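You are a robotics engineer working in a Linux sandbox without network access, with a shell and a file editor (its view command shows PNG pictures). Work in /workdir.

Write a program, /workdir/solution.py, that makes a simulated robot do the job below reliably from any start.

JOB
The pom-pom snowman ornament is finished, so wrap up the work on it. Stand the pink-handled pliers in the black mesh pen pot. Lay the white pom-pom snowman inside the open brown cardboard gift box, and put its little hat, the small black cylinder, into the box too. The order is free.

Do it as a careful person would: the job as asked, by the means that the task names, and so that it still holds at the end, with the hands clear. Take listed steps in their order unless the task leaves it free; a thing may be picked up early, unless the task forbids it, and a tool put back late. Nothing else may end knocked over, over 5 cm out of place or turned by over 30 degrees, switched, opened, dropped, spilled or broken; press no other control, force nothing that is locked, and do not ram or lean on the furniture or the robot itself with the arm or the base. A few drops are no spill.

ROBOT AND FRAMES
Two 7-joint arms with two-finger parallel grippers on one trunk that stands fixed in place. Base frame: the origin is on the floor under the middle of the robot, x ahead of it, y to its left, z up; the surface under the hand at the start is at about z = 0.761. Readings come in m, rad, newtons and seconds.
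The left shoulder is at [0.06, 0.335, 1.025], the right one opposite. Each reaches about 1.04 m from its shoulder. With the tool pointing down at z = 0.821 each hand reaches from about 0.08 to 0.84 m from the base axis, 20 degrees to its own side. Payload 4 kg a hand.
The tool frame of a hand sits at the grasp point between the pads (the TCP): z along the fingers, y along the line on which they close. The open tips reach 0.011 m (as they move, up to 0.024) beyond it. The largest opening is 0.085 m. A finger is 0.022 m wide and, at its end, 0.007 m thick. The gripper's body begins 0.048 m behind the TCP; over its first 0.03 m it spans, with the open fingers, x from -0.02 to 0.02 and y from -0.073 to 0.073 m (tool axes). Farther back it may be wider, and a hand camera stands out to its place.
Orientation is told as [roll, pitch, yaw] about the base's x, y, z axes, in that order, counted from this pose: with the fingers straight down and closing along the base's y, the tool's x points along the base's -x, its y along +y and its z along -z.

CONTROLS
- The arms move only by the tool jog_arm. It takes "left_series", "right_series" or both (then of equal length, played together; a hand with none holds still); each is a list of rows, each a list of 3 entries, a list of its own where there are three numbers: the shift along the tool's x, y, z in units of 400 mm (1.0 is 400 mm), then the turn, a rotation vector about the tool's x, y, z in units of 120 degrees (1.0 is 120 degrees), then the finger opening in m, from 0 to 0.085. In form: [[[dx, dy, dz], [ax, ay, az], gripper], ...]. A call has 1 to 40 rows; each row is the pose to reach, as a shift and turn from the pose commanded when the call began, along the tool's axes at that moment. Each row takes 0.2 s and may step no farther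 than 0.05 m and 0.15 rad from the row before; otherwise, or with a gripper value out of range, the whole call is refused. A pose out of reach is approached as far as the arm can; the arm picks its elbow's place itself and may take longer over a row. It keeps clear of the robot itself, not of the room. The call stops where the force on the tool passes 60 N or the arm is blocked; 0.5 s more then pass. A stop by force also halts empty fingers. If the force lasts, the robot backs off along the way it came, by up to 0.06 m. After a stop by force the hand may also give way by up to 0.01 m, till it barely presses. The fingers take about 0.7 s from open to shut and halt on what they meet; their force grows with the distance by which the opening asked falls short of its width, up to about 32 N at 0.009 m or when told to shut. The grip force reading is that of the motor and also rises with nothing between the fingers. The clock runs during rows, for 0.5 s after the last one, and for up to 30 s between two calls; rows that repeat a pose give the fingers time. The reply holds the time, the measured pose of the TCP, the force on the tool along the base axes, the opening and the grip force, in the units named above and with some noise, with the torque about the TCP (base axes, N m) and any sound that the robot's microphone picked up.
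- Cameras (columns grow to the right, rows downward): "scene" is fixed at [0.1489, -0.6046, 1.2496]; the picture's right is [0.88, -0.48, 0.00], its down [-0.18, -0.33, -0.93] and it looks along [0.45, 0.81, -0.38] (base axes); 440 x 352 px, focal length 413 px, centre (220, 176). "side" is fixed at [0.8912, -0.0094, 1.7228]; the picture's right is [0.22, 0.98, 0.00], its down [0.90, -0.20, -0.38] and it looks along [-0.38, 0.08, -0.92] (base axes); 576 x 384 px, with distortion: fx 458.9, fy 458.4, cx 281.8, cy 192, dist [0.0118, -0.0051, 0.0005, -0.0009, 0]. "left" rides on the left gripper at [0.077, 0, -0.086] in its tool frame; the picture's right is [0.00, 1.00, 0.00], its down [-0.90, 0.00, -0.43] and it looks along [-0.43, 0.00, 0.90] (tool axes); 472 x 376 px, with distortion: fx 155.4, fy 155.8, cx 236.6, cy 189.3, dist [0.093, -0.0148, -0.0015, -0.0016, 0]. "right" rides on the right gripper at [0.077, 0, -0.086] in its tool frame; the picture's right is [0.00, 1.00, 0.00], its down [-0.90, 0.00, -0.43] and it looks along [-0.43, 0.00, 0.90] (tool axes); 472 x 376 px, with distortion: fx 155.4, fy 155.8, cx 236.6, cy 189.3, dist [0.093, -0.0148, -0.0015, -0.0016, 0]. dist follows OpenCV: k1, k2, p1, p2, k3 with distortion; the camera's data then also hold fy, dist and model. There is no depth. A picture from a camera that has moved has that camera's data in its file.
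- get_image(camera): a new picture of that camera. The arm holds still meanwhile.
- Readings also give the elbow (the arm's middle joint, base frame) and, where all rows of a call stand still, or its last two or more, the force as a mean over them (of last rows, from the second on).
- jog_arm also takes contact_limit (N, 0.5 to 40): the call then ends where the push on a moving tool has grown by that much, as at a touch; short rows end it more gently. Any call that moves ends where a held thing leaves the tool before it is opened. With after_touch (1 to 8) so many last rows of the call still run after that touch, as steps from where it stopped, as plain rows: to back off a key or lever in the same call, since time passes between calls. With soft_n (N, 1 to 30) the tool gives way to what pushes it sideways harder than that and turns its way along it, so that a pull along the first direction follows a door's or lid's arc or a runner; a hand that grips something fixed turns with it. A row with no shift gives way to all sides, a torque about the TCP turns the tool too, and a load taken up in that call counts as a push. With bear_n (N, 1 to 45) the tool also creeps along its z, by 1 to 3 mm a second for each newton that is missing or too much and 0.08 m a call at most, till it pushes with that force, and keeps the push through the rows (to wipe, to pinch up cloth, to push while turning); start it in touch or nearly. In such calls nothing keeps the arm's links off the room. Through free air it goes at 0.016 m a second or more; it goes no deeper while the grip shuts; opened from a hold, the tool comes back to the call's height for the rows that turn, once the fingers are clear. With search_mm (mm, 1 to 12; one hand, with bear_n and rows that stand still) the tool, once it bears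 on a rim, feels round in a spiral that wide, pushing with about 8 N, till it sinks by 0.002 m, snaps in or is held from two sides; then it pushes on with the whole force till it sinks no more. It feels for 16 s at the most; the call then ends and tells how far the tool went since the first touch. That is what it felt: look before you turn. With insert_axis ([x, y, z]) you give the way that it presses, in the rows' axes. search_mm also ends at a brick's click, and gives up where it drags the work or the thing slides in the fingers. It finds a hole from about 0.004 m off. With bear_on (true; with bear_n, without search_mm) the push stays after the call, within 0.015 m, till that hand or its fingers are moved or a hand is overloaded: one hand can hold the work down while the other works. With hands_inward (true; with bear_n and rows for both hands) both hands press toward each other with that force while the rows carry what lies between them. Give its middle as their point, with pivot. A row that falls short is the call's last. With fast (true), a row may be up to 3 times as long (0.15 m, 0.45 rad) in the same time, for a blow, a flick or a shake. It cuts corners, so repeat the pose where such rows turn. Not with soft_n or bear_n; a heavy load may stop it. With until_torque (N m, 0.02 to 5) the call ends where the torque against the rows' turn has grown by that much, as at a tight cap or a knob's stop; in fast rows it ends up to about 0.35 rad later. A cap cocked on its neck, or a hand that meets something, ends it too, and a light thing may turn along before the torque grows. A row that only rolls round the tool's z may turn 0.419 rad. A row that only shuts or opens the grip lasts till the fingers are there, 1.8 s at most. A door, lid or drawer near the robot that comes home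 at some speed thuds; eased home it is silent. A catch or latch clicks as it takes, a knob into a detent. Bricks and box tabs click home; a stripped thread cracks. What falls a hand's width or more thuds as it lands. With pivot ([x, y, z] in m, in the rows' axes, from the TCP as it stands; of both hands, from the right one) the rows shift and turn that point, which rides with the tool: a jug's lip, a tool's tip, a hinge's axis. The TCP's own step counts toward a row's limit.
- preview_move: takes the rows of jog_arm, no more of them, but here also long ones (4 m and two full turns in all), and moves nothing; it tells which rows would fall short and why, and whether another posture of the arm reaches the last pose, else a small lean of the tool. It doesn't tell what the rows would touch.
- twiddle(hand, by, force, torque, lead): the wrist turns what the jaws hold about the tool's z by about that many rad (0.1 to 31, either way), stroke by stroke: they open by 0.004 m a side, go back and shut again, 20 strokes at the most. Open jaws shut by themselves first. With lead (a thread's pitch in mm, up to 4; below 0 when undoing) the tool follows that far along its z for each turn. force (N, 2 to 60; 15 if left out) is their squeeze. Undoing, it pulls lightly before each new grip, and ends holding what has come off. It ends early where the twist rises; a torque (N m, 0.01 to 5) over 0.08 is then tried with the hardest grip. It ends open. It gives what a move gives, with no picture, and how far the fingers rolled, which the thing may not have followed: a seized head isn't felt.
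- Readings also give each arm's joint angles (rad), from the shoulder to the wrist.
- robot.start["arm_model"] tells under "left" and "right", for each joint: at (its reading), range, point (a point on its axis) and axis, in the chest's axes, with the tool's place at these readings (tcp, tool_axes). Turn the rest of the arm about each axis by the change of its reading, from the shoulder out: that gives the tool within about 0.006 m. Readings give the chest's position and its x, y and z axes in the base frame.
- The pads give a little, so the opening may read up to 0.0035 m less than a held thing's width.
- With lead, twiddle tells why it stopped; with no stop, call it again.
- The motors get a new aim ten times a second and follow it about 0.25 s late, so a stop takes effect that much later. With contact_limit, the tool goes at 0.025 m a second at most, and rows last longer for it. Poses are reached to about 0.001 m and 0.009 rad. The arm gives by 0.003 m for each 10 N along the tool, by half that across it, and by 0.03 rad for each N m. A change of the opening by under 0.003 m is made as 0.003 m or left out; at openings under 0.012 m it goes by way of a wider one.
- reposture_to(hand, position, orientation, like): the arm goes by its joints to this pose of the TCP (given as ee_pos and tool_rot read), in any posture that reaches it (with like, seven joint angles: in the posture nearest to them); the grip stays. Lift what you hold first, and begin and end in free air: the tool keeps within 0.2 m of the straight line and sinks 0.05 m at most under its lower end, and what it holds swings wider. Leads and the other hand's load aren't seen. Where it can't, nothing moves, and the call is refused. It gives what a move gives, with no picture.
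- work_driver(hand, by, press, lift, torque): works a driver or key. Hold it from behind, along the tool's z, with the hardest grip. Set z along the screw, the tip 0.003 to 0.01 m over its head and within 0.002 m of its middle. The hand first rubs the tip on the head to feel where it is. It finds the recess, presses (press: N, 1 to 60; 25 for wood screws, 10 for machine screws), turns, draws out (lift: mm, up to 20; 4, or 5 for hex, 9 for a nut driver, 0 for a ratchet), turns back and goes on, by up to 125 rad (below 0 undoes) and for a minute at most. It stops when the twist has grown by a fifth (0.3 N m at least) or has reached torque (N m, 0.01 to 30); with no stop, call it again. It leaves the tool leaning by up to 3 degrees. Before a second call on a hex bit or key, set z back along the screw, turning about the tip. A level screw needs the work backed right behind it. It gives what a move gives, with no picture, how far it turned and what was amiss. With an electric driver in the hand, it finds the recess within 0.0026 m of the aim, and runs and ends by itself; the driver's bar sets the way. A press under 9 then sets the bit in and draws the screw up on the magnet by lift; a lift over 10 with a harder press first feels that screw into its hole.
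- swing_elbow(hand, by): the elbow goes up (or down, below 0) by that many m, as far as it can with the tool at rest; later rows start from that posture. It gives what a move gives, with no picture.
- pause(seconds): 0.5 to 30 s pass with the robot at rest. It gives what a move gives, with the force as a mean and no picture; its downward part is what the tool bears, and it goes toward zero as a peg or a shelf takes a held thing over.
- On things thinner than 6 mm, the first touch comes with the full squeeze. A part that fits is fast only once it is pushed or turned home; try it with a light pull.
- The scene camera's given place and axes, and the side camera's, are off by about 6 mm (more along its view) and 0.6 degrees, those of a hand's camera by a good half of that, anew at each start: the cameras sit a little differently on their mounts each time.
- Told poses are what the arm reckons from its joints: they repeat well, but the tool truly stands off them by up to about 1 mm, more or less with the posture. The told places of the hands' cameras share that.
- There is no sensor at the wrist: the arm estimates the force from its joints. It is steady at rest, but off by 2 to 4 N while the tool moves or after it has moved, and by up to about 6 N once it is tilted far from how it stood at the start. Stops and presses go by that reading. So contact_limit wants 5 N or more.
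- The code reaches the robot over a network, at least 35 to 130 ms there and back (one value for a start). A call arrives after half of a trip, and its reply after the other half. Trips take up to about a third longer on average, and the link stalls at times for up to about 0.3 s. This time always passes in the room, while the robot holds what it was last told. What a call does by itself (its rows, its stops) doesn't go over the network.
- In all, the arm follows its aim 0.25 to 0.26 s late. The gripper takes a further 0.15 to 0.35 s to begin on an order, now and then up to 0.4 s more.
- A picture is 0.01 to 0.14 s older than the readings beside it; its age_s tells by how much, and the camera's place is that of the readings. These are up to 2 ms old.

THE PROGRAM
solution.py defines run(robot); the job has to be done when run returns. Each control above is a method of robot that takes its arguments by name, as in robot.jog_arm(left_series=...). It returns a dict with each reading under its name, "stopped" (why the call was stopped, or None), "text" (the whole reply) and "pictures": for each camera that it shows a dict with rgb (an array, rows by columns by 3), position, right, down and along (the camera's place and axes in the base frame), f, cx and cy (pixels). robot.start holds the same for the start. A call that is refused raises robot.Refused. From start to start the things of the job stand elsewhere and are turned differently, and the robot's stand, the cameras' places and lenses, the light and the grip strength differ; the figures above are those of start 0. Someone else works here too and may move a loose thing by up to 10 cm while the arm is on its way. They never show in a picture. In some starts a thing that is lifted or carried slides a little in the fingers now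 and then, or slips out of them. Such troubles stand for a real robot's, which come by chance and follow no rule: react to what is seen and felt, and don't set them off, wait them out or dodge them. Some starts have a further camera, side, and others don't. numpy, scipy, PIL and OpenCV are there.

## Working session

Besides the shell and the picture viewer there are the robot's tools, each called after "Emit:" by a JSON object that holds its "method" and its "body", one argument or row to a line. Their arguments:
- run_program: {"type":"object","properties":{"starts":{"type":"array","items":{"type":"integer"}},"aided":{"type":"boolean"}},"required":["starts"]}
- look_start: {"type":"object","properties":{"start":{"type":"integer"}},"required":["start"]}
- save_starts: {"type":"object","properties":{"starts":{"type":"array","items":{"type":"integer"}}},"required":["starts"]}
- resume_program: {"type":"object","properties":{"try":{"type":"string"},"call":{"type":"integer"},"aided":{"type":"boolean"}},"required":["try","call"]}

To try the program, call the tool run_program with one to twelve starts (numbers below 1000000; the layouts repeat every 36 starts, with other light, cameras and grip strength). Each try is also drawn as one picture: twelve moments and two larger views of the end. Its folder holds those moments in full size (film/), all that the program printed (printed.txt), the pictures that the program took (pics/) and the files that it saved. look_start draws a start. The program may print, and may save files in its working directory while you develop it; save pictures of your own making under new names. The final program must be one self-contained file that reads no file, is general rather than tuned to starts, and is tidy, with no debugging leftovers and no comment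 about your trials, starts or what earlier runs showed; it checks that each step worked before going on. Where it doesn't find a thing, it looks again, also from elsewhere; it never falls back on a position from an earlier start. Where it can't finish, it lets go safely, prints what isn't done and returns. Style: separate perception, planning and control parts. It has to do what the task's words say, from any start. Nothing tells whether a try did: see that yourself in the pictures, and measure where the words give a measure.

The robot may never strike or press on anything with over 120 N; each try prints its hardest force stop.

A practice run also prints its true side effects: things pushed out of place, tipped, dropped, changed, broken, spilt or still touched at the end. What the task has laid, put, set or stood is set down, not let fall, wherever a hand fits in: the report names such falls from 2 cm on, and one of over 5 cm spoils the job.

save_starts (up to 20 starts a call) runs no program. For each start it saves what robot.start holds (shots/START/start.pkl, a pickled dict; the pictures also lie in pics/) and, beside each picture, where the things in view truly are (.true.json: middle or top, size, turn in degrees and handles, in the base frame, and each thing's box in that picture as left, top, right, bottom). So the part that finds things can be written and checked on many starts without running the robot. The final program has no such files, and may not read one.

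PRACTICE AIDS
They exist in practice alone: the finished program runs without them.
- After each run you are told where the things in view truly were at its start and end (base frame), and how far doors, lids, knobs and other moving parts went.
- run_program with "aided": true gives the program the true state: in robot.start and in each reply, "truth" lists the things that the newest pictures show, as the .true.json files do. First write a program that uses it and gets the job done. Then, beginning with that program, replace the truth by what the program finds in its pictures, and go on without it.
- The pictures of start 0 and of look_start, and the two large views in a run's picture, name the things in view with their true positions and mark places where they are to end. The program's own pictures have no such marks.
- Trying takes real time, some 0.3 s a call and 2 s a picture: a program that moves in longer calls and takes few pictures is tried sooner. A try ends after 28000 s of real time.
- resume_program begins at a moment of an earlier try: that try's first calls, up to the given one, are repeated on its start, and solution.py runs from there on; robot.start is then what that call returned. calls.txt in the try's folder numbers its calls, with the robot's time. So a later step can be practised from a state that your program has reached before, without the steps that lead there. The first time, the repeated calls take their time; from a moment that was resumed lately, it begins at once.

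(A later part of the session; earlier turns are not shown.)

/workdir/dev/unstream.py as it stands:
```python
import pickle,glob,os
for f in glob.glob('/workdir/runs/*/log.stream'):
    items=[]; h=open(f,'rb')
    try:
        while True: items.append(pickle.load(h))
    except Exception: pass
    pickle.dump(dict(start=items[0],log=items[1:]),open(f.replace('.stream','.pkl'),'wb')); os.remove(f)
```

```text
truly, at the end (base frame, m): cutting pliers middle [0.834, 0.191, 0.842], turned 162.0 degrees; pen pot middle [0.819, 0.206, 0.81], turned 174.0 degrees; pom-pom snowman middle [0.692, -0.013, 0.789]; gift box top [0.69, -0.01, 0.765], turned 0.0 degrees; toy hat crown middle [0.703, 0.012, 0.776], turned -109.0 degrees; gift box middle [0.69, -0.01, 0.796], turned 0.0 degrees; pliers handle middle [0.84, 0.212, 0.841], turned to -0.0 degrees (shut 0.0, open 38.0); pipe cleaner middle [0.579, 0.205, 0.763]; pipe cleaner middle [0.626, 0.1, 0.763]; pom-pom maker middle [0.569, 0.3, 0.771], turned -15.0 degrees; grey second winding arch middle [0.563, 0.287, 0.769], turned to 0.0 degrees (shut 0.0, open 120.0); brown first winding arch middle [0.608, 0.35, 0.769], turned to 0.0 degrees (shut 0.0, open 120.0); grey first winding arch middle [0.574, 0.312, 0.769], turned to -0.0 degrees (shut 0.0, open 120.0); pom-pom maker middle [0.592, 0.347, 0.771], turned -70.0 degrees; brown second winding arch middle [0.576, 0.343, 0.769], turned to -0.0 degrees (shut 0.0, open 120.0); yarn end middle [0.813, 0.048, 0.776]
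truly, parts that move: pliers handle turns from 0 (shut) to 38 (open) degrees: -0 at the start, -0 to -0 on the way, -0 at the end; grey second winding arch turns from 0 (shut) to 120 (open) degrees: 0 at the start, 0 to 0 on the way, 0 at the end; grey first winding arch turns from 0 (shut) to 120 (open) degrees: -0 at the start, -0 to -0 on the way, -0 at the end; brown second winding arch turns from 0 (shut) to 120 (open) degrees: -0 at the start, -0 to -0 on the way, -0 at the end; brown first winding arch turns from 0 (shut) to 120 (open) degrees: 0 at the start, 0 to 0 on the way, 0 at the end; wire stand turns from 0 (shut) to 100 (open) degrees: -0 at the start, -0 to -0 on the way, -0 at the end; heat switch slides from 0 (shut) to 5 (open) mm: -0 at the start, -0 to -0 on the way, -0 at the end; glue gun trigger turns from 0 (shut) to 16 (open) degrees: -0 at the start, -0 to -0 on the way, -0 at the end
Done: the hat into the box.
Done: the snowman into the box.
Done: the pliers into the pot.
t 160 looks 38 cpu 46 mem 233

start 217: the program ran to its end; ended at 176 s after 116 calls; force stops 0; side effects: none; picture: runs/032_start217/film.png
truly, at the start (base frame, m): cutting pliers middle [0.709, 0.069, 0.772], turned 104.0 degrees; pen pot middle [0.827, 0.229, 0.81], turned -123.0 degrees; pom-pom snowman middle [0.685, -0.178, 0.784]; gift box top [0.747, -0.073, 0.765], turned 179.0 degrees; toy hat crown middle [0.587, -0.232, 0.772], turned 118.0 degrees; gift box middle [0.747, -0.073, 0.796], turned 179.0 degrees; glue gun middle [0.706, -0.258, 0.81], turned 48.0 degrees; checked ribbon middle [0.557, 0.147, 0.766], its own corners [[0.548, 0.173, 0.763], [0.525, 0.095, 0.761], [0.526, 0.095, 0.77], [0.548, 0.173, 0.772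]], 36% lying open; ribbon spool middle [0.564, 0.15, 0.767], turned -24.0 degrees
truly, at the end (base frame, m): cutting pliers middle [0.841, 0.214, 0.843], turned 149.0 degrees; pen pot middle [0.827, 0.229, 0.81], turned -123.0 degrees; pom-pom snowman middle [0.727, -0.078, 0.792]; gift box top [0.74, -0.076, 0.765], turned 178.0 degrees; toy hat crown middle [0.756, -0.052, 0.776], turned -179.0 degrees; gift box middle [0.74, -0.076, 0.796], turned 178.0 degrees; pliers handle middle [0.849, 0.236, 0.842], turned to 2.2 degrees (shut 0.0, open 38.0); brown first winding arch middle [0.658, 0.3, 0.769], turned to 0.0 degrees (shut 0.0, open 120.0); pom-pom maker middle [0.642, 0.297, 0.771], turned -70.0 degrees; grey first winding arch middle [0.624, 0.262, 0.769], turned to -0.0 degrees (shut 0.0, open 120.0); pom-pom maker middle [0.619, 0.25, 0.771], turned -15.0 degrees; grey second winding arch middle [0.613, 0.237, 0.769], turned to 0.0 degrees (shut 0.0, open 120.0); brown second winding arch middle [0.626, 0.293, 0.769], turned to -0.0 degrees (shut 0.0, open 120.0); pipe cleaner middle [0.629, 0.155, 0.763]; pipe cleaner middle [0.675, 0.055, 0.763]; ribbon spool middle [0.564, 0.15, 0.767], turned -24.0 degrees
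truly, parts that move: grey second winding arch turns from 0 (shut) to 120 (open) degrees: 0 at the start, 0 to 0 on the way, 0 at the end; grey first winding arch turns from 0 (shut) to 120 (open) degrees: -0 at the start, -0 to -0 on the way, -0 at the end; brown second winding arch turns from 0 (shut) to 120 (open) degrees: -0 at the start, -0 to -0 on the way, -0 at the end; brown first winding arch turns from 0 (shut) to 120 (open) degrees: 0 at the start, 0 to 0 on the way, 0 at the end; pliers handle turns from 0 (shut) to 38 (open) degrees: 0.2 at the start, -0 to 2.2 on the way, 2.2 at the end; wire stand turns from 0 (shut) to 100 (open) degrees: -0 at the start, -0 to -0 on the way, -0 at the end; heat switch slides from 0 (shut) to 5 (open) mm: -0 at the start, -0 to -0 on the way, -0 at the end; glue gun trigger turns from 0 (shut) to 16 (open) degrees: -0 at the start, -0 to -0 on the way, -0 at the end
Done: the hat into the box.
Done: the snowman into the box.
Done: the pliers into the pot.
t 176 looks 38 cpu 46 mem 223

start 218: the program ran to its end; ended at 184 s after 128 calls; force stops 0; side effects: none; picture: runs/032_start218/film.png
truly, at the start (base frame, m): cutting pliers middle [0.552, 0.017, 0.766], turned 78.0 degrees; pen pot middle [0.951, 0.045, 0.81], turned 66.0 degrees; pom-pom snowman middle [0.606, -0.151, 0.784]; gift box top [0.728, -0.106, 0.765], turned -45.0 degrees; toy hat crown middle [0.467, -0.093, 0.772], turned -74.0 degrees; gift box middle [0.728, -0.106, 0.796], turned -45.0 degrees; glue gun middle [0.564, -0.222, 0.81], turned 3.0 degrees; glue gun trigger middle [0.55, -0.223, 0.791], turned to -0.0 degrees (shut 0.0, open 16.0); pliers handle middle [0.573, 0.014, 0.766], turned to -0.0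 degrees (shut 0.0, open 38.0); wire stand middle [0.6, -0.221, 0.767], turned to -0.0 degrees (shut 0.0, open 100.0); drip tile middle [0.643, -0.23, 0.763], turned -87.0 degrees; checked ribbon middle [0.745, 0.17, 0.766], its own corners [[0.757, 0.194, 0.763], [0.686, 0.156, 0.761], [0.686, 0.156, 0.77], [0.757, 0.194, 0.772]], 36% lying open; ribbon spool middle [0.753, 0.167, 0.767], turned -69.0 degrees
truly, at the end (base frame, m): cutting pliers middle [0.963, 0.029, 0.842], turned 158.0 degrees; pen pot middle [0.951, 0.045, 0.81], turned 66.0 degrees; pom-pom snowman middle [0.72, -0.101, 0.79]; gift box top [0.728, -0.106, 0.765], turned -45.0 degrees; toy hat crown middle [0.758, -0.098, 0.776], turned -12.0 degrees; gift box middle [0.728, -0.106, 0.796], turned -45.0 degrees; pliers handle middle [0.971, 0.049, 0.841], turned to -0.0 degrees (shut 0.0, open 38.0); pipe cleaner middle [0.802, 0.125, 0.763]; grey second winding arch middle [0.849, 0.194, 0.769], turned to 0.0 degrees (shut 0.0, open 120.0); pipe cleaner middle [0.761, 0.017, 0.763]; pom-pom maker middle [0.862, 0.199, 0.771], turned -60.0 degrees; grey first winding arch middle [0.874, 0.204, 0.769], turned to -0.0 degrees (shut 0.0, open 120.0); ribbon spool middle [0.753, 0.167, 0.767], turned -69.0 degrees; checked ribbon middle [0.745, 0.17, 0.766], its own corners [[0.757, 0.194, 0.763], [0.686, 0.156, 0.761], [0.686, 0.156, 0.77], [0.757, 0.194, 0.772]], 36% lying open; brown first winding arch middle [0.925, 0.207, 0.769], turned to 0.0 degrees (shut 0.0, open 120.0); pom-pom maker middle [0.911, 0.216, 0.771], turned -115.0 degrees
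truly, parts that move: glue gun trigger turns from 0 (shut) to 16 (open) degrees: -0 at the start, -0 to -0 on the way, -0 at the end; pliers handle turns from 0 (shut) to 38 (open) degrees: -0 at the start, -0 to -0 on the way, -0 at the end; wire stand turns from 0 (shut) to 100 (open) degrees: -0 at the start, -0 to -0 on the way, -0 at the end; grey second winding arch turns from 0 (shut) to 120 (open) degrees: 0 at the start, 0 to 0 on the way, 0 at the end; grey first winding arch turns from 0 (shut) to 120 (open) degrees: -0 at the start, -0 to -0 on the way, -0 at the end; brown second winding arch turns from 0 (shut) to 120 (open) degrees: -0 at the start, -0 to -0 on the way, -0 at the end; heat switch slides from 0 (shut) to 5 (open) mm: -0 at the start, -0 to -0 on the way, -0 at the end; brown first winding arch turns from 0 (shut) to 120 (open) degrees: 0 at the start, 0 to 0 on the way, 0 at the end
Setback with the hat: the cameras show the hat out of place.
Done: the hat into the box.
Done: the snowman into the box.
Done: the pliers into the pot.
t 184 looks 43 cpu 56 mem 234

start 219: the program ran to its end; ended at 174 s after 115 calls; force stops 0; side effects: none; picture: runs/032_start219/film.png
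truly, at the start (base frame, m): cutting pliers middle [0.503, 0.083, 0.766], turned 165.0 degrees; pen pot middle [0.773, 0.26, 0.81], turned -16.0 degrees; pom-pom snowman middle [0.635, -0.128, 0.784]; gift box top [0.482, -0.051, 0.765], turned 128.0 degrees; toy hat crown middle [0.446, -0.244, 0.772], turned 123.0 degrees; gift box middle [0.482, -0.051, 0.796], turned 128.0 degrees; pliers handle middle [0.508, 0.104, 0.766], turned to -0.0 degrees (shut 0.0, open 38.0); checked ribbon middle [0.507, 0.197, 0.766], its own corners [[0.498, 0.223, 0.763], [0.475, 0.145, 0.761], [0.476, 0.145, 0.77], [0.498, 0.223, 0.772]], 36% lying open; ribbon spool middle [0.514, 0.2, 0.767], turned -24.0 degrees; pipe cleaner middle [0.579, 0.205, 0.763]; pipe cleaner middle [0.626, 0.1, 0.763]; grey second winding arch middle [0.563, 0.287, 0.769], turned to 0.0 degrees (shut 0.0, open 120.0); pom-pom maker middle [0.569, 0.3, 0.771], turned -15.0 degrees; grey first winding arch middle [0.574, 0.312, 0.769], turned to -0.0 degrees (shut 0.0, open 120.0); brown second winding arch middle [0.576, 0.343, 0.769], turned to -0.0 degrees (shut 0.0, open 120.0)
truly, at the end (base frame, m): cutting pliers middle [0.791, 0.249, 0.843], turned 178.0 degrees; pen pot middle [0.773, 0.26, 0.81], turned -16.0 degrees; pom-pom snowman middle [0.483, -0.046, 0.789]; gift box top [0.482, -0.051, 0.765], turned 128.0 degrees; toy hat crown middle [0.457, -0.053, 0.776], turned 101.0 degrees; gift box middle [0.482, -0.051, 0.796], turned 128.0 degrees; pliers handle middle [0.792, 0.27, 0.841], turned to 0.4 degrees (shut 0.0, open 38.0); brown first winding arch middle [0.608, 0.35, 0.769], turned to 0.0 degrees (shut 0.0, open 120.0); pom-pom maker middle [0.592, 0.347, 0.771], turned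 -70.0 degrees; pom-pom maker middle [0.569, 0.3, 0.771], turned -15.0 degrees; grey first winding arch middle [0.574, 0.312, 0.769], turned to -0.0 degrees (shut 0.0, open 120.0); grey second winding arch middle [0.563, 0.287, 0.769], turned to 0.0 degrees (shut 0.0, open 120.0); brown second winding arch middle [0.576, 0.343, 0.769], turned to -0.0 degrees (shut 0.0, open 120.0); pipe cleaner middle [0.579, 0.205, 0.763]; ribbon spool middle [0.514, 0.2, 0.767], turned -24.0 degrees; checked ribbon middle [0.507, 0.197, 0.766], its own corners [[0.498, 0.223, 0.763], [0.475, 0.145, 0.761], [0.476, 0.145, 0.77], [0.498, 0.223, 0.772]], 36% lying open
truly, parts that move: pliers handle turns from 0 (shut) to 38 (open) degrees: -0 at the start, -0 to 0.4 on the way, 0.4 at the end; grey second winding arch turns from 0 (shut) to 120 (open) degrees: 0 at the start, 0 to 0 on the way, 0 at the end; grey first winding arch turns from 0 (shut) to 120 (open) degrees: -0 at the start, -0 to -0 on the way, -0 at the end; brown second winding arch turns from 0 (shut) to 120 (open) degrees: -0 at the start, -0 to -0 on the way, -0 at the end; glue gun trigger turns from 0 (shut) to 16 (open) degrees: -0 at the start, -0 to -0 on the way, -0 at the end; heat switch slides from 0 (shut) to 5 (open) mm: -0 at the start, -0 to -0 on the way, -0 at the end; wire stand turns from 0 (shut) to 100 (open) degrees: -0 at the start, -0 to -0 on the way, -0 at the end; brown first winding arch turns from 0 (shut) to 120 (open) degrees: 0 at the start, 0 to 0 on the way, 0 at the end
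Done: the hat into the box.
Done: the snowman into the box.
Done: the pliers into the pot.
t 173 looks 38 cpu 52 mem 226

start 220: the program ran to its end; ended at 178 s after 115 calls; force stops 0; side effects: none; picture: runs/032_start220/film.png
truly, at the start (base frame, m): cutting pliers middle [0.466, 0.049, 0.766], turned 48.0 degrees; pen pot middle [0.907, -0.043, 0.81], turned 147.0 degrees; pom-pom snowman middle [0.536, -0.151, 0.784]; gift box top [0.62, -0.108, 0.766], turned 133.0 degrees; toy hat crown middle [0.458, -0.09, 0.772], turned -142.0 degrees; gift box middle [0.621, -0.109, 0.797], turned 133.0 degrees; pliers handle middle [0.483, 0.035, 0.766], turned to -0.0 degrees (shut 0.0, open 38.0); glue gun middle [0.494, -0.222, 0.81], turned 3.0 degrees; glue gun trigger middle [0.479, -0.223, 0.791], turned to -0.0 degrees (shut 0.0, open 16.0); checked ribbon middle [0.674, 0.17, 0.766], its own corners [[0.687, 0.194, 0.763], [0.615, 0.156, 0.761], [0.616, 0.155, 0.77], [0.687, 0.194, 0.772]], 36% lying open; ribbon spool middle [0.682, 0.167, 0.767], turned -69.0 degrees; pipe cleaner middle [0.691, 0.017, 0.763]; drip tile middle [0.572, -0.23, 0.763], turned -87.0 degrees; pipe cleaner middle [0.731, 0.125, 0.763]
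truly, at the end (base frame, m): cutting pliers middle [0.922, -0.058, 0.842], turned -175.0 degrees; pen pot middle [0.907, -0.043, 0.81], turned 147.0 degrees; pom-pom snowman middle [0.629, -0.122, 0.793]; toy hat crown middle [0.628, -0.086, 0.776], turned -96.0 degrees; gift box middle [0.621, -0.111, 0.796], turned 133.0 degrees; pliers handle middle [0.926, -0.038, 0.839], turned to -0.0 degrees (shut 0.0, open 38.0); pipe cleaner middle [0.691, 0.017, 0.763]; yarn end middle [0.786, -0.152, 0.776]; pipe cleaner middle [0.731, 0.125, 0.763]; yarn ball middle [0.808, -0.212, 0.806], turned -115.0 degrees; grey second winding arch middle [0.778, 0.194, 0.769], turned to 0.0 degrees (shut 0.0, open 120.0); pom-pom maker middle [0.791, 0.199, 0.771], turned -60.0 degrees; grey first winding arch middle [0.803, 0.204, 0.769], turned to -0.0 degrees (shut 0.0, open 120.0); ribbon spool middle [0.682, 0.167, 0.767], turned -69.0 degrees; brown first winding arch middle [0.854, 0.207, 0.769], turned to 0.0 degrees (shut 0.0, open 120.0); pom-pom maker middle [0.84, 0.216, 0.771], turned -115.0 degrees
truly, parts that move: pliers handle turns from 0 (shut) to 38 (open) degrees: -0 at the start, -0 to -0 on the way, -0 at the end; glue gun trigger turns from 0 (shut) to 16 (open) degrees: -0 at the start, -0 to -0 on the way, -0 at the end; grey second winding arch turns from 0 (shut) to 120 (open) degrees: 0 at the start, 0 to 0 on the way, 0 at the end; grey first winding arch turns from 0 (shut) to 120 (open) degrees: -0 at the start, -0 to -0 on the way, -0 at the end; brown second winding arch turns from 0 (shut) to 120 (open) degrees: -0 at the start, -0 to -0 on the way, -0 at the end; wire stand turns from 0 (shut) to 100 (open) degrees: -0 at the start, -0 to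 -0 on the way, -0 at the end; heat switch slides from 0 (shut) to 5 (open) mm: -0 at the start, -0 to -0 on the way, -0 at the end; brown first winding arch turns from 0 (shut) to 120 (open) degrees: 0 at the start, 0 to 0 on the way, 0 at the end
Done: the hat into the box.
Done: the snowman into the box.
Done: the pliers into the pot.
t 177 looks 38 cpu 52 mem 222

start 234: the program ran to its end; ended at 217 s after 137 calls; force stops 0; side effects: none; picture: runs/032_start234/film.png
truly, at the start (base frame, m): cutting pliers middle [0.775, 0.248, 0.766], turned -140.0 degrees; pen pot middle [0.998, -0.049, 0.81], turned 96.0 degrees; pom-pom snowman middle [0.642, -0.186, 0.784]; gift box top [0.732, -0.147, 0.766], turned 154.0 degrees; toy hat crown middle [0.53, -0.079, 0.772], turned -112.0 degrees; gift box middle [0.732, -0.147, 0.797], turned 154.0 degrees; glue gun middle [0.6, -0.258, 0.81], turned 3.0 degrees; drip tile middle [0.678, -0.265, 0.763], turned -87.0 degrees
truly, at the end (base frame, m): cutting pliers middle [1.019, -0.051, 0.843], turned -146.0 degrees; pen pot middle [0.998, -0.049, 0.81], turned 96.0 degrees; pom-pom snowman middle [0.745, -0.156, 0.798]; gift box top [0.733, -0.146, 0.766], turned 154.0 degrees; toy hat crown middle [0.757, -0.13, 0.777], turned 129.0 degrees; gift box middle [0.733, -0.147, 0.797], turned 154.0 degrees; pliers handle middle [1.01, -0.031, 0.84], turned to -0.0 degrees (shut 0.0, open 38.0); yarn end middle [0.892, -0.187, 0.776]; pipe cleaner middle [0.797, -0.018, 0.763]; yarn ball middle [0.914, -0.247, 0.806], turned -115.0 degrees; pipe cleaner middle [0.837, 0.089, 0.763]; grey second winding arch middle [0.884, 0.159, 0.769], turned to 0.0 degrees (shut 0.0, open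 120.0); ribbon spool middle [0.788, 0.132, 0.767], turned -69.0 degrees; pom-pom maker middle [0.897, 0.164, 0.771], turned -60.0 degrees; checked ribbon middle [0.78, 0.135, 0.766], its own corners [[0.793, 0.159, 0.763], [0.721, 0.12, 0.761], [0.722, 0.12, 0.77], [0.793, 0.159, 0.772]], 36% lying open; grey first winding arch middle [0.909, 0.168, 0.769], turned to -0.0 degrees (shut 0.0, open 120.0)
truly, parts that move: pliers handle turns from 0 (shut) to 38 (open) degrees: 0 at the start, 0 to 0 on the way, -0 at the end; grey second winding arch turns from 0 (shut) to 120 (open) degrees: 0 at the start, 0 to 0 on the way, 0 at the end; glue gun trigger turns from 0 (shut) to 16 (open) degrees: -0 at the start, -0 to -0 on the way, -0 at the end; heat switch slides from 0 (shut) to 5 (open) mm: -0 at the start, -0 to -0 on the way, -0 at the end; wire stand turns from 0 (shut) to 100 (open) degrees: -0 at the start, -0 to -0 on the way, -0 at the end; grey first winding arch turns from 0 (shut) to 120 (open) degrees: -0 at the start, -0 to -0 on the way, -0 at the end; brown second winding arch turns from 0 (shut) to 120 (open) degrees: -0 at the start, -0 to -0 on the way, -0 at the end; brown first winding arch turns from 0 (shut) to 120 (open) degrees: 0 at the start, 0 to 0 on the way, 0 at the end
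Setback with the pliers: it lay badly and had to be moved first.
Done: the hat into the box.
Done: the snowman into the box.
Done: the pliers into the pot.
t 217 looks 44 cpu 62 mem 238
```

```bash
cd /workdir && python dev/brief.py 032 > /dev/null; grep -n "" runs/032_start214/calls.log | sed -n '/plan pliers/,$p' | sed -n '14,75p' | grep -v "look " | cut -c1-175; echo; grep -n "" runs/032_start198/calls.log | sed -n '/plan pliers/,$p' | grep -v "look .*\] $" | sed -n '9,40p' | cut -c1-150
```

```text
93:151 pick/rise l 7  [827, 240, 905] [0, 14, -168] q [0.2, 1.2, 0.0, 0.3, 0.0, 1.4, -0.3] F [0, 1, -3] w 0.0364 0.0 stopped in row 7 (left hand): the held thing left the tool
94:152 recover l 1  [827, 240, 905] [0, 14, -168] q [0.2, 1.2, 0.0, 0.3, 0.0, 1.4, -0.3] F [-1, 1, -1] w 0.0184 0.1  
96:      search pliers 3 views ([811, 237, 766], 'tilt', 0, 'agree 0.62', 'spread', 20, '') true [800, 252, 766]
97:      plan pliers None 0.4s
98:      plan pliers None 0.4s
99:161  l 17  [763, 212, 907] [0, -15, -60] q [0.1, 1.0, 0.1, 0.7, -0.4, 1.3, -2.1] F [-2, 0, 0] w 0.0 18.2  
101:163  l 5  [764, 212, 825] [0, -15, -60] q [0.1, 1.1, 0.1, 0.8, -0.4, 1.1, -2.0] F [-1, 0, 0] w 0.0 18.5  
102:166  l 2 G [764, 211, 796] [0, -15, -60] q [0.1, 1.1, 0.1, 0.9, -0.4, 1.0, -2.0] F [-1, 0, 0] w 0.0 18.0 stopped in row 2 (left hand): the force on the tool changed by as 
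103:169  l 12  [681, 187, 787] [1, -15, -60] q [0.2, 0.9, 0.1, 1.3, -0.4, 0.8, -1.9] F [2, 2, 8] w 0.0 18.2  
104:171 recover/rise l 7  [680, 186, 903] [0, -15, -60] q [0.2, 0.8, 0.2, 1.2, -0.4, 1.0, -2.0] F [-1, 0, 0] w 0.0 18.1  
106:      search pliers 3 views ([769, 220, 766], 'tilt', 0, 'agree 0.68', 'spread', 20, '') true [756, 234, 766]
107:      plan pliers None 0.4s
108:      plan pliers None 0.4s
109:178 rise l 1  [680, 186, 907] [0, -15, -60] q [0.2, 0.8, 0.2, 1.2, -0.4, 1.0, -2.0] F [0, 0, 0] w 0.0 18.5  
110:179  l 2  [723, 192, 907] [0, -15, -60] q [0.2, 0.9, 0.2, 1.0, -0.4, 1.2, -2.0] F [-2, 1, -1] w 0.0 18.9  
112:181  l 5  [724, 191, 825] [0, -15, -60] q [0.2, 1.0, 0.1, 1.1, -0.4, 1.0, -2.0] F [-1, -1, 1] w 0.0 18.5  
113:183  l 2 G [723, 192, 796] [0, -15, -60] q [0.2, 1.0, 0.1, 1.1, -0.4, 0.9, -2.0] F [-2, 0, 1] w 0.0 18.2 stopped in row 2 (left hand): the force on the tool changed by as 
114:186  l 12  [642, 192, 787] [1, -16, -60] q [0.2, 0.8, 0.1, 1.5, -0.5, 0.7, -1.9] F [5, 0, 10] w 0.0 18.4  
115:188 recover/rise l 7  [638, 191, 899] [0, -15, -60] q [0.2, 0.7, 0.2, 1.4, -0.4, 0.9, -2.0] F [-1, 1, -2] w 0.0 18.2  
116:189 recover/rise l 1  [638, 191, 907] [0, -15, -60] q [0.2, 0.7, 0.2, 1.4, -0.4, 1.0, -2.0] F [-1, 0, -1] w 0.0 18.6  
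118:      search pliers 3 views ([769, 220, 766], 'tilt', 0, 'agree 0.63', 'spread', 20, '') true [756, 233, 766]
119:      plan pliers None 0.5s
120:      plan pliers None 0.5s
121:197  l 3  [724, 192, 906] [0, -15, -60] q [0.2, 0.9, 0.2, 1.0, -0.4, 1.2, -2.0] F [-2, 0, 0] w 0.0 18.5  
123:199  l 5  [724, 190, 824] [0, -15, -60] q [0.2, 1.0, 0.2, 1.1, -0.4, 1.0, -2.0] F [-1, 0, -1] w 0.0 18.4  
124:201  l 2 G [724, 193, 796] [0, -15, -60] q [0.2, 1.0, 0.2, 1.1, -0.4, 0.9, -2.0] F [-1, 0, 1] w 0.0 18.6 stopped in row 2 (left hand): the force on the tool changed by as 
125:204  l 12  [644, 190, 787] [1, -16, -61] q [0.2, 0.8, 0.1, 1.5, -0.5, 0.7, -1.9] F [8, 0, 15] w 0.0 18.8  
126:206 recover/rise l 7  [639, 190, 896] [0, -15, -60] q [0.2, 0.7, 0.2, 1.4, -0.4, 0.9, -2.0] F [0, 2, -1] w 0.0 18.4  
127:207 recover/rise l 1  [639, 190, 908] [0, -15, -60] q [0.2, 0.7, 0.2, 1.4, -0.4, 1.0, -2.0] F [-1, 0, -1] w 0.0 18.1  
129:      search pliers 3 views ([769, 220, 766], 'tilt', 0, 'agree 0.64', 'spread', 20, '') true [755, 233, 766]
130:      plan pliers None 0.4s
131:      plan pliers None 0.5s
132:219  l 22  [721, 190, 907] [0, 15, 150] q [0.0, 0.8, -0.4, 1.1, 0.2, 1.0, 0.2] F [-2, 0, 0] w 0.0 17.8  
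134:221  l 5  [721, 189, 824] [0, 15, 150] q [0.0, 0.9, -0.3, 1.2, 0.2, 0.8, 0.2] F [-1, 0, 0] w 0.0 17.9  
135:223  l 2 G [721, 190, 796] [0, 15, 150] q [0.0, 1.0, -0.3, 1.2, 0.2, 0.7, 0.2] F [1, 0, 1] w 0.0 14.9 stopped in row 2 (left hand): the force on the tool changed by as muc
136:226  l 12  [645, 190, 787] [-1, 17, 150] q [0.0, 0.8, -0.3, 1.6, 0.3, 0.5, 0.1] F [9, 0, 13] w 0.0 18.3  
137:228 recover/rise l 7  [639, 190, 895] [0, 15, 150] q [-0.0, 0.7, -0.3, 1.5, 0.2, 0.8, 0.2] F [-1, 0, 0] w 0.0 18.0  
138:229 recover/rise l 1  [639, 190, 906] [0, 15, 150] q [-0.0, 0.7, -0.3, 1.5, 0.2, 0.8, 0.2] F [-1, 1, -1] w 0.0 18.1  
140:      search pliers 3 views ([766, 218, 766], 'tilt', 0, 'agree 0.69', 'spread', 20, '') true [754, 232, 766]
141:      plan pliers None 0.5s
142:      plan pliers None 0.5s
143:237  l 2  [718, 188, 908] [0, 15, 150] q [0.0, 0.8, -0.3, 1.1, 0.2, 1.0, 0.2] F [-1, 0, -1] w 0.0 18.4  
145:239  l 5  [718, 187, 824] [0, 15, 150] q [0.0, 0.9, -0.3, 1.2, 0.2, 0.8, 0.2] F [0, 1, 0] w 0.0 18.9  
146:241  l 2 G [718, 189, 796] [0, 15, 150] q [0.0, 1.0, -0.3, 1.2, 0.2, 0.7, 0.2] F [-1, 1, 2] w 0.0 15.3 stopped in row 2 (left hand): the force on the tool changed by as mu
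147:244  l 12  [641, 190, 787] [-1, 17, 150] q [0.0, 0.8, -0.3, 1.6, 0.2, 0.5, 0.1] F [5, 0, 13] w 0.0 18.0  
148:246 recover/rise l 7  [635, 191, 896] [0, 15, 150] q [-0.0, 0.7, -0.3, 1.5, 0.2, 0.8, 0.2] F [-1, 0, -2] w 0.0 18.2  
149:247 recover/rise l 1  [635, 191, 907] [0, 15, 150] q [-0.0, 0.7, -0.3, 1.5, 0.2, 0.8, 0.2] F [-1, 1, -1] w 0.0 18.1  
151:      search pliers 3 views ([763, 216, 766], 'tilt', 0, 'agree 0.70', 'spread', 20, '') true [752, 230, 766]
152:      plan pliers None 0.5s
153:      plan pliers None 0.5s
154:259  l 22  [717, 189, 907] [0, -15, -60] q [0.2, 0.9, 0.3, 1.0, -0.5, 1.2, -2.0] F [-1, 2, -1] w 0.0 18.6  

107:157 pick l 1  [801, 284, 782] [0, 7, -147] q [0.1, 1.3, 0.2, 0.5, -0.1, 1.3, -0.6] F [0, -4, 1] w 0.0552 32.0  
108:159 pick/rise l 7  [791, 285, 904] [0, 7, -147] q [0.1, 1.2, 0.2, 0.3, -0.1, 1.6, -0.6] F [0, -2, -2] w 0.0545 31.9  
109:   look 36 ['left'] load pliers seen True merit 0.49 slid 26 d[28, -5, 91] [-3, 49, 3]
110:162 recover/rise l 5  [765, 288, 987] [0, 7, -147] q [0.1, 1.1, 0.2, 0.3, -0.1, 1.7, -0.6] F [0, -2, -4] w 0.0545 32.0  
111:   look 37 ['left', 'scene', 'side'] load pliers seen True merit 0.53 slid 0 d[0, 0, 0] [0, 0, 0]
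112:163 recover/lay_down l 1  [766, 287, 986] [0, 7, -147] q [0.1, 1.1, 0.2, 0.3, -0.1, 1.7, -0.6] F [0, -2, -2] w 0.0545 31.7  
113:166 recover/lay_down l 8  [802, 285, 832] [0, 7, -147] q [0.1, 1.2, 0.2, 0.4, -0.1, 1.4, -0.6] F [1, -2, -1] w 0.054 32.4  
114:169 recover/lay_down l 3 G [801, 285, 782] [0, 7, -147] q [0.1, 1.3, 0.2, 0.5, -0.1, 1.3, -0.6] F [0, -2, 1] w 0.0536 31.4  
115:170 recover/lay_down/let_go l 1  [801, 285, 782] [0, 7, -147] q [0.1, 1.3, 0.2, 0.5, -0.1, 1.3, -0.6] F [0, -2, 0] w 0.0708 0.1  
116:172 recover/lay_down/rise l 6  [793, 285, 898] [0, 7, -147] q [0.1, 1.2, 0.2, 0.3, -0.1, 1.6, -0.6] F [0, -2, 0] w 0.0708 0.3  
118:      search pliers 3 views ([760, 258, 766], 'tilt', 0, 'agree 0.71', '') true [768, 250, 766]
119:      plan pliers ('left', 70, 'tilt', 7) 0.9s
120:178 pick l 2  [781, 287, 939] [0, 7, -145] q [0.1, 1.1, 0.2, 0.3, -0.1, 1.6, -0.7] F [-2, -3, -1] w 0.0708 0.0  
122:      plan pliers ('left', 70, 'tilt', 7) 1.0s
123:180 pick l 2  [792, 284, 899] [0, 7, -145] q [0.1, 1.2, 0.2, 0.3, -0.1, 1.6, -0.7] F [0, -2, 1] w 0.0708 0.1  
125:181 pick l 3  [799, 285, 842] [0, 7, -145] q [0.1, 1.2, 0.2, 0.4, -0.1, 1.4, -0.7] F [0, -1, 0] w 0.0708 0.1  
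127:182 pick l 1  [798, 284, 836] [0, 7, -145] q [0.1, 1.2, 0.2, 0.4, -0.1, 1.4, -0.7] F [-1, -2, 0] w 0.0708 0.0  
128:185 pick l 3 G [798, 284, 781] [0, 7, -145] q [0.1, 1.3, 0.2, 0.5, -0.1, 1.3, -0.7] F [0, -2, 1] w 0.0708 0.0  
130:186 pick l 1  [799, 284, 783] [0, 7, -145] q [0.1, 1.3, 0.2, 0.5, -0.1, 1.3, -0.7] F [0, -4, 4] w 0.054 32.0  
131:188 pick/rise l 7  [790, 286, 903] [0, 7, -145] q [0.1, 1.2, 0.2, 0.3, -0.1, 1.6, -0.7] F [0, -2, -1] w 0.054 32.3  
132:   look 43 ['left'] load pliers seen True merit 0.69 slid 0 d[0, 0, 0] [0, 0, 0]
133:192 place l 10  [870, -1, 984] [0, 40, 160] q [0.4, 1.0, 0.0, 0.6, 0.0, 0.8, -0.0] F [1, -3, -1] w 0.054 32.1  
134:   look 44 ['left', 'scene', 'side'] load pliers seen True merit 0.68 slid 0 d[0, 0, 0] [0, 0, 0]
135:196 place l 9  [983, -41, 1028] [-178, 83, -17] q [0.4, 1.3, 0.1, 0.7, -0.1, -0.6, 0.0] F [2, -7, -2] w 0.054 31.8  
136:   look 45 ['left', 'scene', 'side'] load pliers seen True merit 0.67 slid 0 d[0, 0, 0] [0, 0, 0]
137:198 place l 5  [983, -42, 995] [179, 83, -21] q [0.4, 1.4, 0.1, 0.7, -0.1, -0.6, 0.0] F [1, -8, 0] w 0.054 32.5  
138:   look 46 ['left'] load pliers seen True merit 0.67 slid 0 d[0, 0, 0] [0, 0, 0]
139:199 place l 1  [983, -42, 993] [178, 83, -21] q [0.4, 1.4, 0.1, 0.7, -0.1, -0.6, 0.0] F [1, -7, 1] w 0.054 31.7  
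140:201 place l 2 G [983, -42, 958] [178, 83, -21] q [0.4, 1.4, 0.1, 0.7, -0.1, -0.7, 0.0] F [3, -9, 0] w 0.054 32.1  
141:   look 47 ['left', 'scene', 'side'] load pliers seen True merit 0.67 slid 0 d[0, 0, 0] [0, 0, 0]
142:205 place l 3 G [983, -41, 899] [-177, 83, -17] q [0.4, 1.6, 0.1, 0.6, -0.1, -0.7, 0.0] F [1, -9, -2] w 0.054 32.2  
143:   look 48 ['left', 'scene', 'side'] load pliers seen True merit 0.68 slid 0 d[0, 0, 0] [0, 0, 0]
```

```bash
cd /workdir && ls && wc -l src/*.py && df -h . | tail -1 && cat src/50_job.py
```

```text
__pycache__
build.sh
calls.log
dev
fault.log
log.stream
pics
runs
shots
solution.py
src
start0
view
   19 src/00_head.py
  251 src/10_geometry.py
  192 src/20_views.py
   91 src/21_calibration.py
  282 src/22_fit.py
  297 src/23_scene.py
  371 src/30_planning.py
  142 src/40_control.py
  303 src/50_job.py
 1948 total
/dev/vda        252G  9.9G   72G  13% /
# ======================================================================================
# The job
# ======================================================================================

SETBACKS = (Setback, ValueError, LookupError, cv2.error)    # an odd picture can upset the numerics, too


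class Job:
    """Stows the things one after the other, checks each step, and begins it anew after a setback."""

    ROUNDS, ATTEMPTS = 2, 8
    MIDDLE = np.array([0.65, 0.10, TABLE_Z])    # of the part of the table that the arms reach

    def __init__(self, robot):
        self.rig = Rig(robot)
        self.scene = Scene(robot.start["pictures"], {side: arm.model for side, arm in self.rig.arms.items()})
        self.scene.add(robot.start["pictures"], robot.start)
        self.arm = self.rig.arms["left"]    # the arm at work
        self.parked = set()
        self.grasp = None                   # how the load was taken
        self.origin = None                  # the tool pose at which it was taken

    # ---- moving about ----

    @property
    def centre(self):
        return self.scene.poses["box"][:3, 3] if "box" in self.scene.poses else self.MIDDLE

    def outline(self, arm):
        """Points of a hand and its load in the tool frame."""
        points, load = hand_points(arm.opening, 0.012), self.scene.load
        if load and load.side == arm.side:
            points = np.r_[points, carry(load.in_hand, KINDS[load.name].points)]
        return points

    def over(self, tool, height=SAFE_Z):
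        return over(self.arm.model, tool, self.outline(self.arm), height)

    def rise(self):
        """Lifts the hand at work straight up, clear of everything."""
        goal = self.over(self.arm.pose)
        if goal[2, 3] > self.arm.pose[2, 3] + 0.004:
            self.arm.move(goal, step=0.02)

    def travel(self, goal):
        self.rise()
        self.arm.travel(goal, self.outline(self.arm))

    def use(self, side):
        """Puts one arm to work and parks the other."""
        for other in set(SIDES) - {side} - self.parked:
            self.arm = self.rig.arms[other]
            self.travel(park_pose(self.arm.model, self.centre))
            self.parked.add(other)
        self.arm = self.rig.arms[side]
        self.parked.discard(side)

    # ---- looking ----

    def look(self, everywhere=False):
        """Looks with the hand at work, and with the fixed cameras too; gives the things that have moved."""
        cameras = [self.arm.side] + (self.rig.fixed_cameras if everywhere else [])
        views = self.scene.add({camera: self.rig.picture(camera) for camera in cameras}, self.rig.readings)
        return self.scene.review(views)

    def check(self, name=None, everywhere=False):
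        """Looks whether a thing is still in its place, and feels whether the load is still in the hand."""
        if name in self.look(everywhere):
            raise Setback(f"the cameras show the {name} out of place")
        load = self.scene.load
        if load and not self.arm.holds(self.grasp.grip.widths):
            raise Setback(f"the fingers no longer hold the {load.name} as they did")

    def sides_near(self, place, distance=0.85):
        distances = {side: np.linalg.norm((place - arm.model.shoulder)[:2]) for side, arm in self.rig.arms.items()}
        return [side for side in SIDES if distances[side] <= max(distance, min(distances.values()))]

    def look_from(self, side, viewpoint, everywhere=False):
        """Takes a look from a viewpoint, or from as near to it as the hand gets."""
        try:
            self.use(side)
            self.travel(self.over(viewpoint))
        except Setback:
            if self.scene.load:
                raise
        self.look(everywhere)

    def survey(self):
        self.scene.search("box")
        for side in self.sides_near(self.centre):
            first, second = survey_poses(self.scene.models[side], self.centre)
            self.look_from(side, first)
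            self.look_from(side, second, everywhere=True)
        self.scene.take_stock()

    def viewpoints(self, name):
        """Ever more places from which to look for a thing, with the hand to use."""
        last_place = self.scene.last_places.get(name, self.centre)
        for place in [last_place] + [self.MIDDLE + [0, y, 0] for y in (0.0, -0.3, 0.3, 0.6)]:
            near = self.sides_near(place, 0.75)
            side = self.arm.side if self.scene.load or self.arm.side in near else near[0]
            model = self.scene.models[side]
            close = list(close_viewpoints(model, place)) if place is last_place else []
            for viewpoint in close + survey_poses(model, place):
                yield side, viewpoint

    def locate(self, *names):
        """Makes sure that the poses of some things are known."""
        viewpoints = {name: self.viewpoints(name) for name in names}
        while missing := [name for name in names if name not in self.scene.poses and not self.scene.search(name)]:
            side, viewpoint = next(viewpoints[missing[0]], (None, None))
            if side is None:
                raise DeadEnd(f"the {missing[0]} was not found")
            self.look_from(side, viewpoint, everywhere=True)

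    # ---- picking up ----

    def fetch(self, name):
        """Takes a thing in a way that suits its container; where there is none, it is moved to a better place."""
        scene, container = self.scene, CONTAINERS[name]
        for other in set(KINDS) - set(scene.poses):
            scene.search(other)
        set_downs = SET_DOWNS[container](scene, name)
        if grasp := plan_grasp(scene, name, SIDES, set_downs):
            return self.pick(name, grasp, set_downs)
        set_downs = TableSetDowns(scene, name)
        if grasp := plan_grasp(scene, name, SIDES, set_downs):
            self.pick(name, grasp, set_downs)
            self.lay_down(set_downs.best(self.arm.model, self.grasp)[1])
            raise Setback("it lay badly and had to be moved first")
        if name == "pliers" and (drag := plan_drag(scene)):
            self.draw_clear(*drag)
            raise Setback("they lay badly and had to be drawn clear first")
        raise DeadEnd(f"no way was found to take it to the {container}")

    def draw_clear(self, side, tool, shift):
        self.use(side)
        self.arm.opening = 0.0
        self.travel(self.over(tool))
        self.check("pliers")
        self.arm.move(raised(tool, 0.03), step=0.02)
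        if self.arm.feel(raised(tool, -0.004)) > 0.012:
            raise Setback("the hand met something on its way down to the pliers")
        self.arm.drag(shift)
        self.scene.forget("pliers")

    def pick(self, name, grasp, set_downs):
        scene = self.scene
        self.use(grasp.side)
        arm = self.arm
        arm.opening = grasp.grip.ready
        self.travel(self.over(grasp.tool(scene.poses[name]), SAFE_Z + 0.04))
        self.check(name)
        if not scene.examine(name):
            raise Setback("what looked like it from afar is something else")
        grasp = plan_grasp(scene, name, [arm.side], set_downs)
        if grasp is None:
            raise Setback("seen from close by, the hand has no room to take it")
        arm.opening = grasp.grip.ready

        def goal():
            return off_the_table(grasp.tool(scene.poses[name]), grasp.grip)

        self.travel(self.over(goal()))
        self.check(name)
        arm.move(raised(goal(), 0.06), step=0.02)
        self.check(name)
        arm.move(raised(goal(), 0.055))
        if arm.feel(goal()) > 0.005:
            raise Setback(f"the hand met something on its way down to the {name}")
        self.check(name)
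        arm.grip(grasp.grip.shut)
        if not arm.holds(grasp.grip.widths):
            arm.grip(grasp.grip.ready)
            scene.forget(name)
            raise Setback(f"the fingers did not close on the {name}")
        self.grasp, self.origin = grasp, arm.pose
        scene.take(name, arm.side, grasp.in_hand)
        self.rise()
        self.check()

    # ---- setting down ----

    def choose_set_down(self):
        """The tool pose for letting go, in the container's frame."""
        load = self.scene.load
        container = CONTAINERS[load.name]
        if load.astray:
            raise Setback(f"the {load.name} does not show between the fingers")
        self.locate(container)
        grasp = Grasp(load.side, self.grasp.grip, load.in_hand)
        tool = SET_DOWNS[container](self.scene, load.name).best(self.arm.model, grasp)[1]
        if tool is None:
            raise DeadEnd(f"no way was found to put the {load.name} into the {container}")
        return np.linalg.inv(self.scene.poses[container]) @ tool

    def place(self):
        scene, arm, name = self.scene, self.arm, self.scene.load.name
        container = CONTAINERS[name]
        spot = self.choose_set_down()
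        rim = carry(scene.poses[container], KINDS[container].points)[:, 2].max()

        def goal():
            return scene.poses[container] @ spot

        self.travel(lookout(arm.model, goal(), self.outline(arm)))
        self.check(container, everywhere=True)
        for _ in range(3):
            spot, in_hand = self.choose_set_down(), scene.load.in_hand
            self.travel(self.over(goal(), max(SAFE_Z, rim + 0.045)))
            self.check(container, everywhere=container == "pot")
            if scene.load.in_hand is in_hand and not scene.load.astray:
                break
        else:
            raise DeadEnd(f"the {name} kept shifting in the fingers")
        arm.move(self.over(goal(), rim + 0.012), step=0.008)
        self.check(container)
        arm.move(self.over(goal(), rim + 0.010))
        if arm.feel(self.over(goal(), rim - 0.025)) > 0.005:
            raise Setback(f"the {name} met the rim of the {container}")
        self.check(container, everywhere=container == "pot")
        if arm.feel(goal()) > 0.012:
            raise Setback(f"the {name} met something in the {container}")
        self.check(container, everywhere=container == "pot")
        self.let_go(self.grasp.grip.release)
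        if container == "pot":
            arm.move(drawn_back(arm.pose), step=0.015)
        else:
            arm.move(raised(arm.pose, 0.04), step=0.004)    # slowly, so that the fingers draw no wool up
        self.rise()
        self.look(everywhere=True)

    def let_go(self, opening):
        self.arm.grip(opening)
        self.scene.part_with(self.arm.pose)

    def lay_down(self, tool):
        """Sets the load down on the table."""
        self.travel(self.over(tool))
        self.arm.move(raised(tool, 0.05), step=0.02)
        self.arm.feel(tool)
        self.let_go(self.grasp.grip.ready)
        self.rise()

    # ---- the whole ----

    def recover(self, give_back):
        """After a setback: gets the hand clear, and puts back a load that it is not sure of."""
        scene = self.scene
        if scene.load and self.arm.is_empty():
            scene.part_with(self.arm.pose)
        self.rise()
        self.look(everywhere=True)
        if scene.load and (give_back or scene.load.astray or not self.arm.holds(self.grasp.grip.widths)):
            self.lay_down(self.origin)
            self.look(everywhere=True)

    def is_stowed(self, name):
        self.locate(CONTAINERS[name], name)
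        return self.scene.is_stowed(name)

    def stow(self, name):
        """Gets one thing into its container, unless it is there already."""
        setbacks = []
        while len(setbacks) < self.ATTEMPTS and sum(isinstance(setback, DeadEnd) for setback in setbacks) < 3:
            try:
                if setbacks:
                    again = len(setbacks) > 1 and setbacks[-1].args == setbacks[-2].args
                    self.recover(give_back=again or isinstance(setbacks[-1], DeadEnd))
                if not self.scene.load:
                    if self.is_stowed(name):
                        return
                    self.fetch(name)
                self.place()
                if self.is_stowed(name):
                    return
                raise Setback(f"it did not end up in the {CONTAINERS[name]}")
            except SETBACKS as setback:
                print(f"Setback with the {name}: {setback}.")
                setbacks.append(setback)
        self.clear_hand()

    def clear_hand(self):
        """Leaves the hand empty and clear of everything."""
        for _ in range(3):
            try:
                return self.recover(give_back=True)
            except SETBACKS as setback:
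                print(f"Setback while clearing the hand: {setback}.")

    def run(self):
        try:
            self.survey()
        except SETBACKS as setback:
            print(f"Setback while surveying the table: {setback}.")
        for name in self.ROUNDS * list(CONTAINERS):
            self.stow(name)
        for name, container in CONTAINERS.items():
            print(f"{'Done' if self.scene.is_stowed(name) else 'Not done'}: the {name} into the {container}.")


def run(robot):
    Job(robot).run()
```

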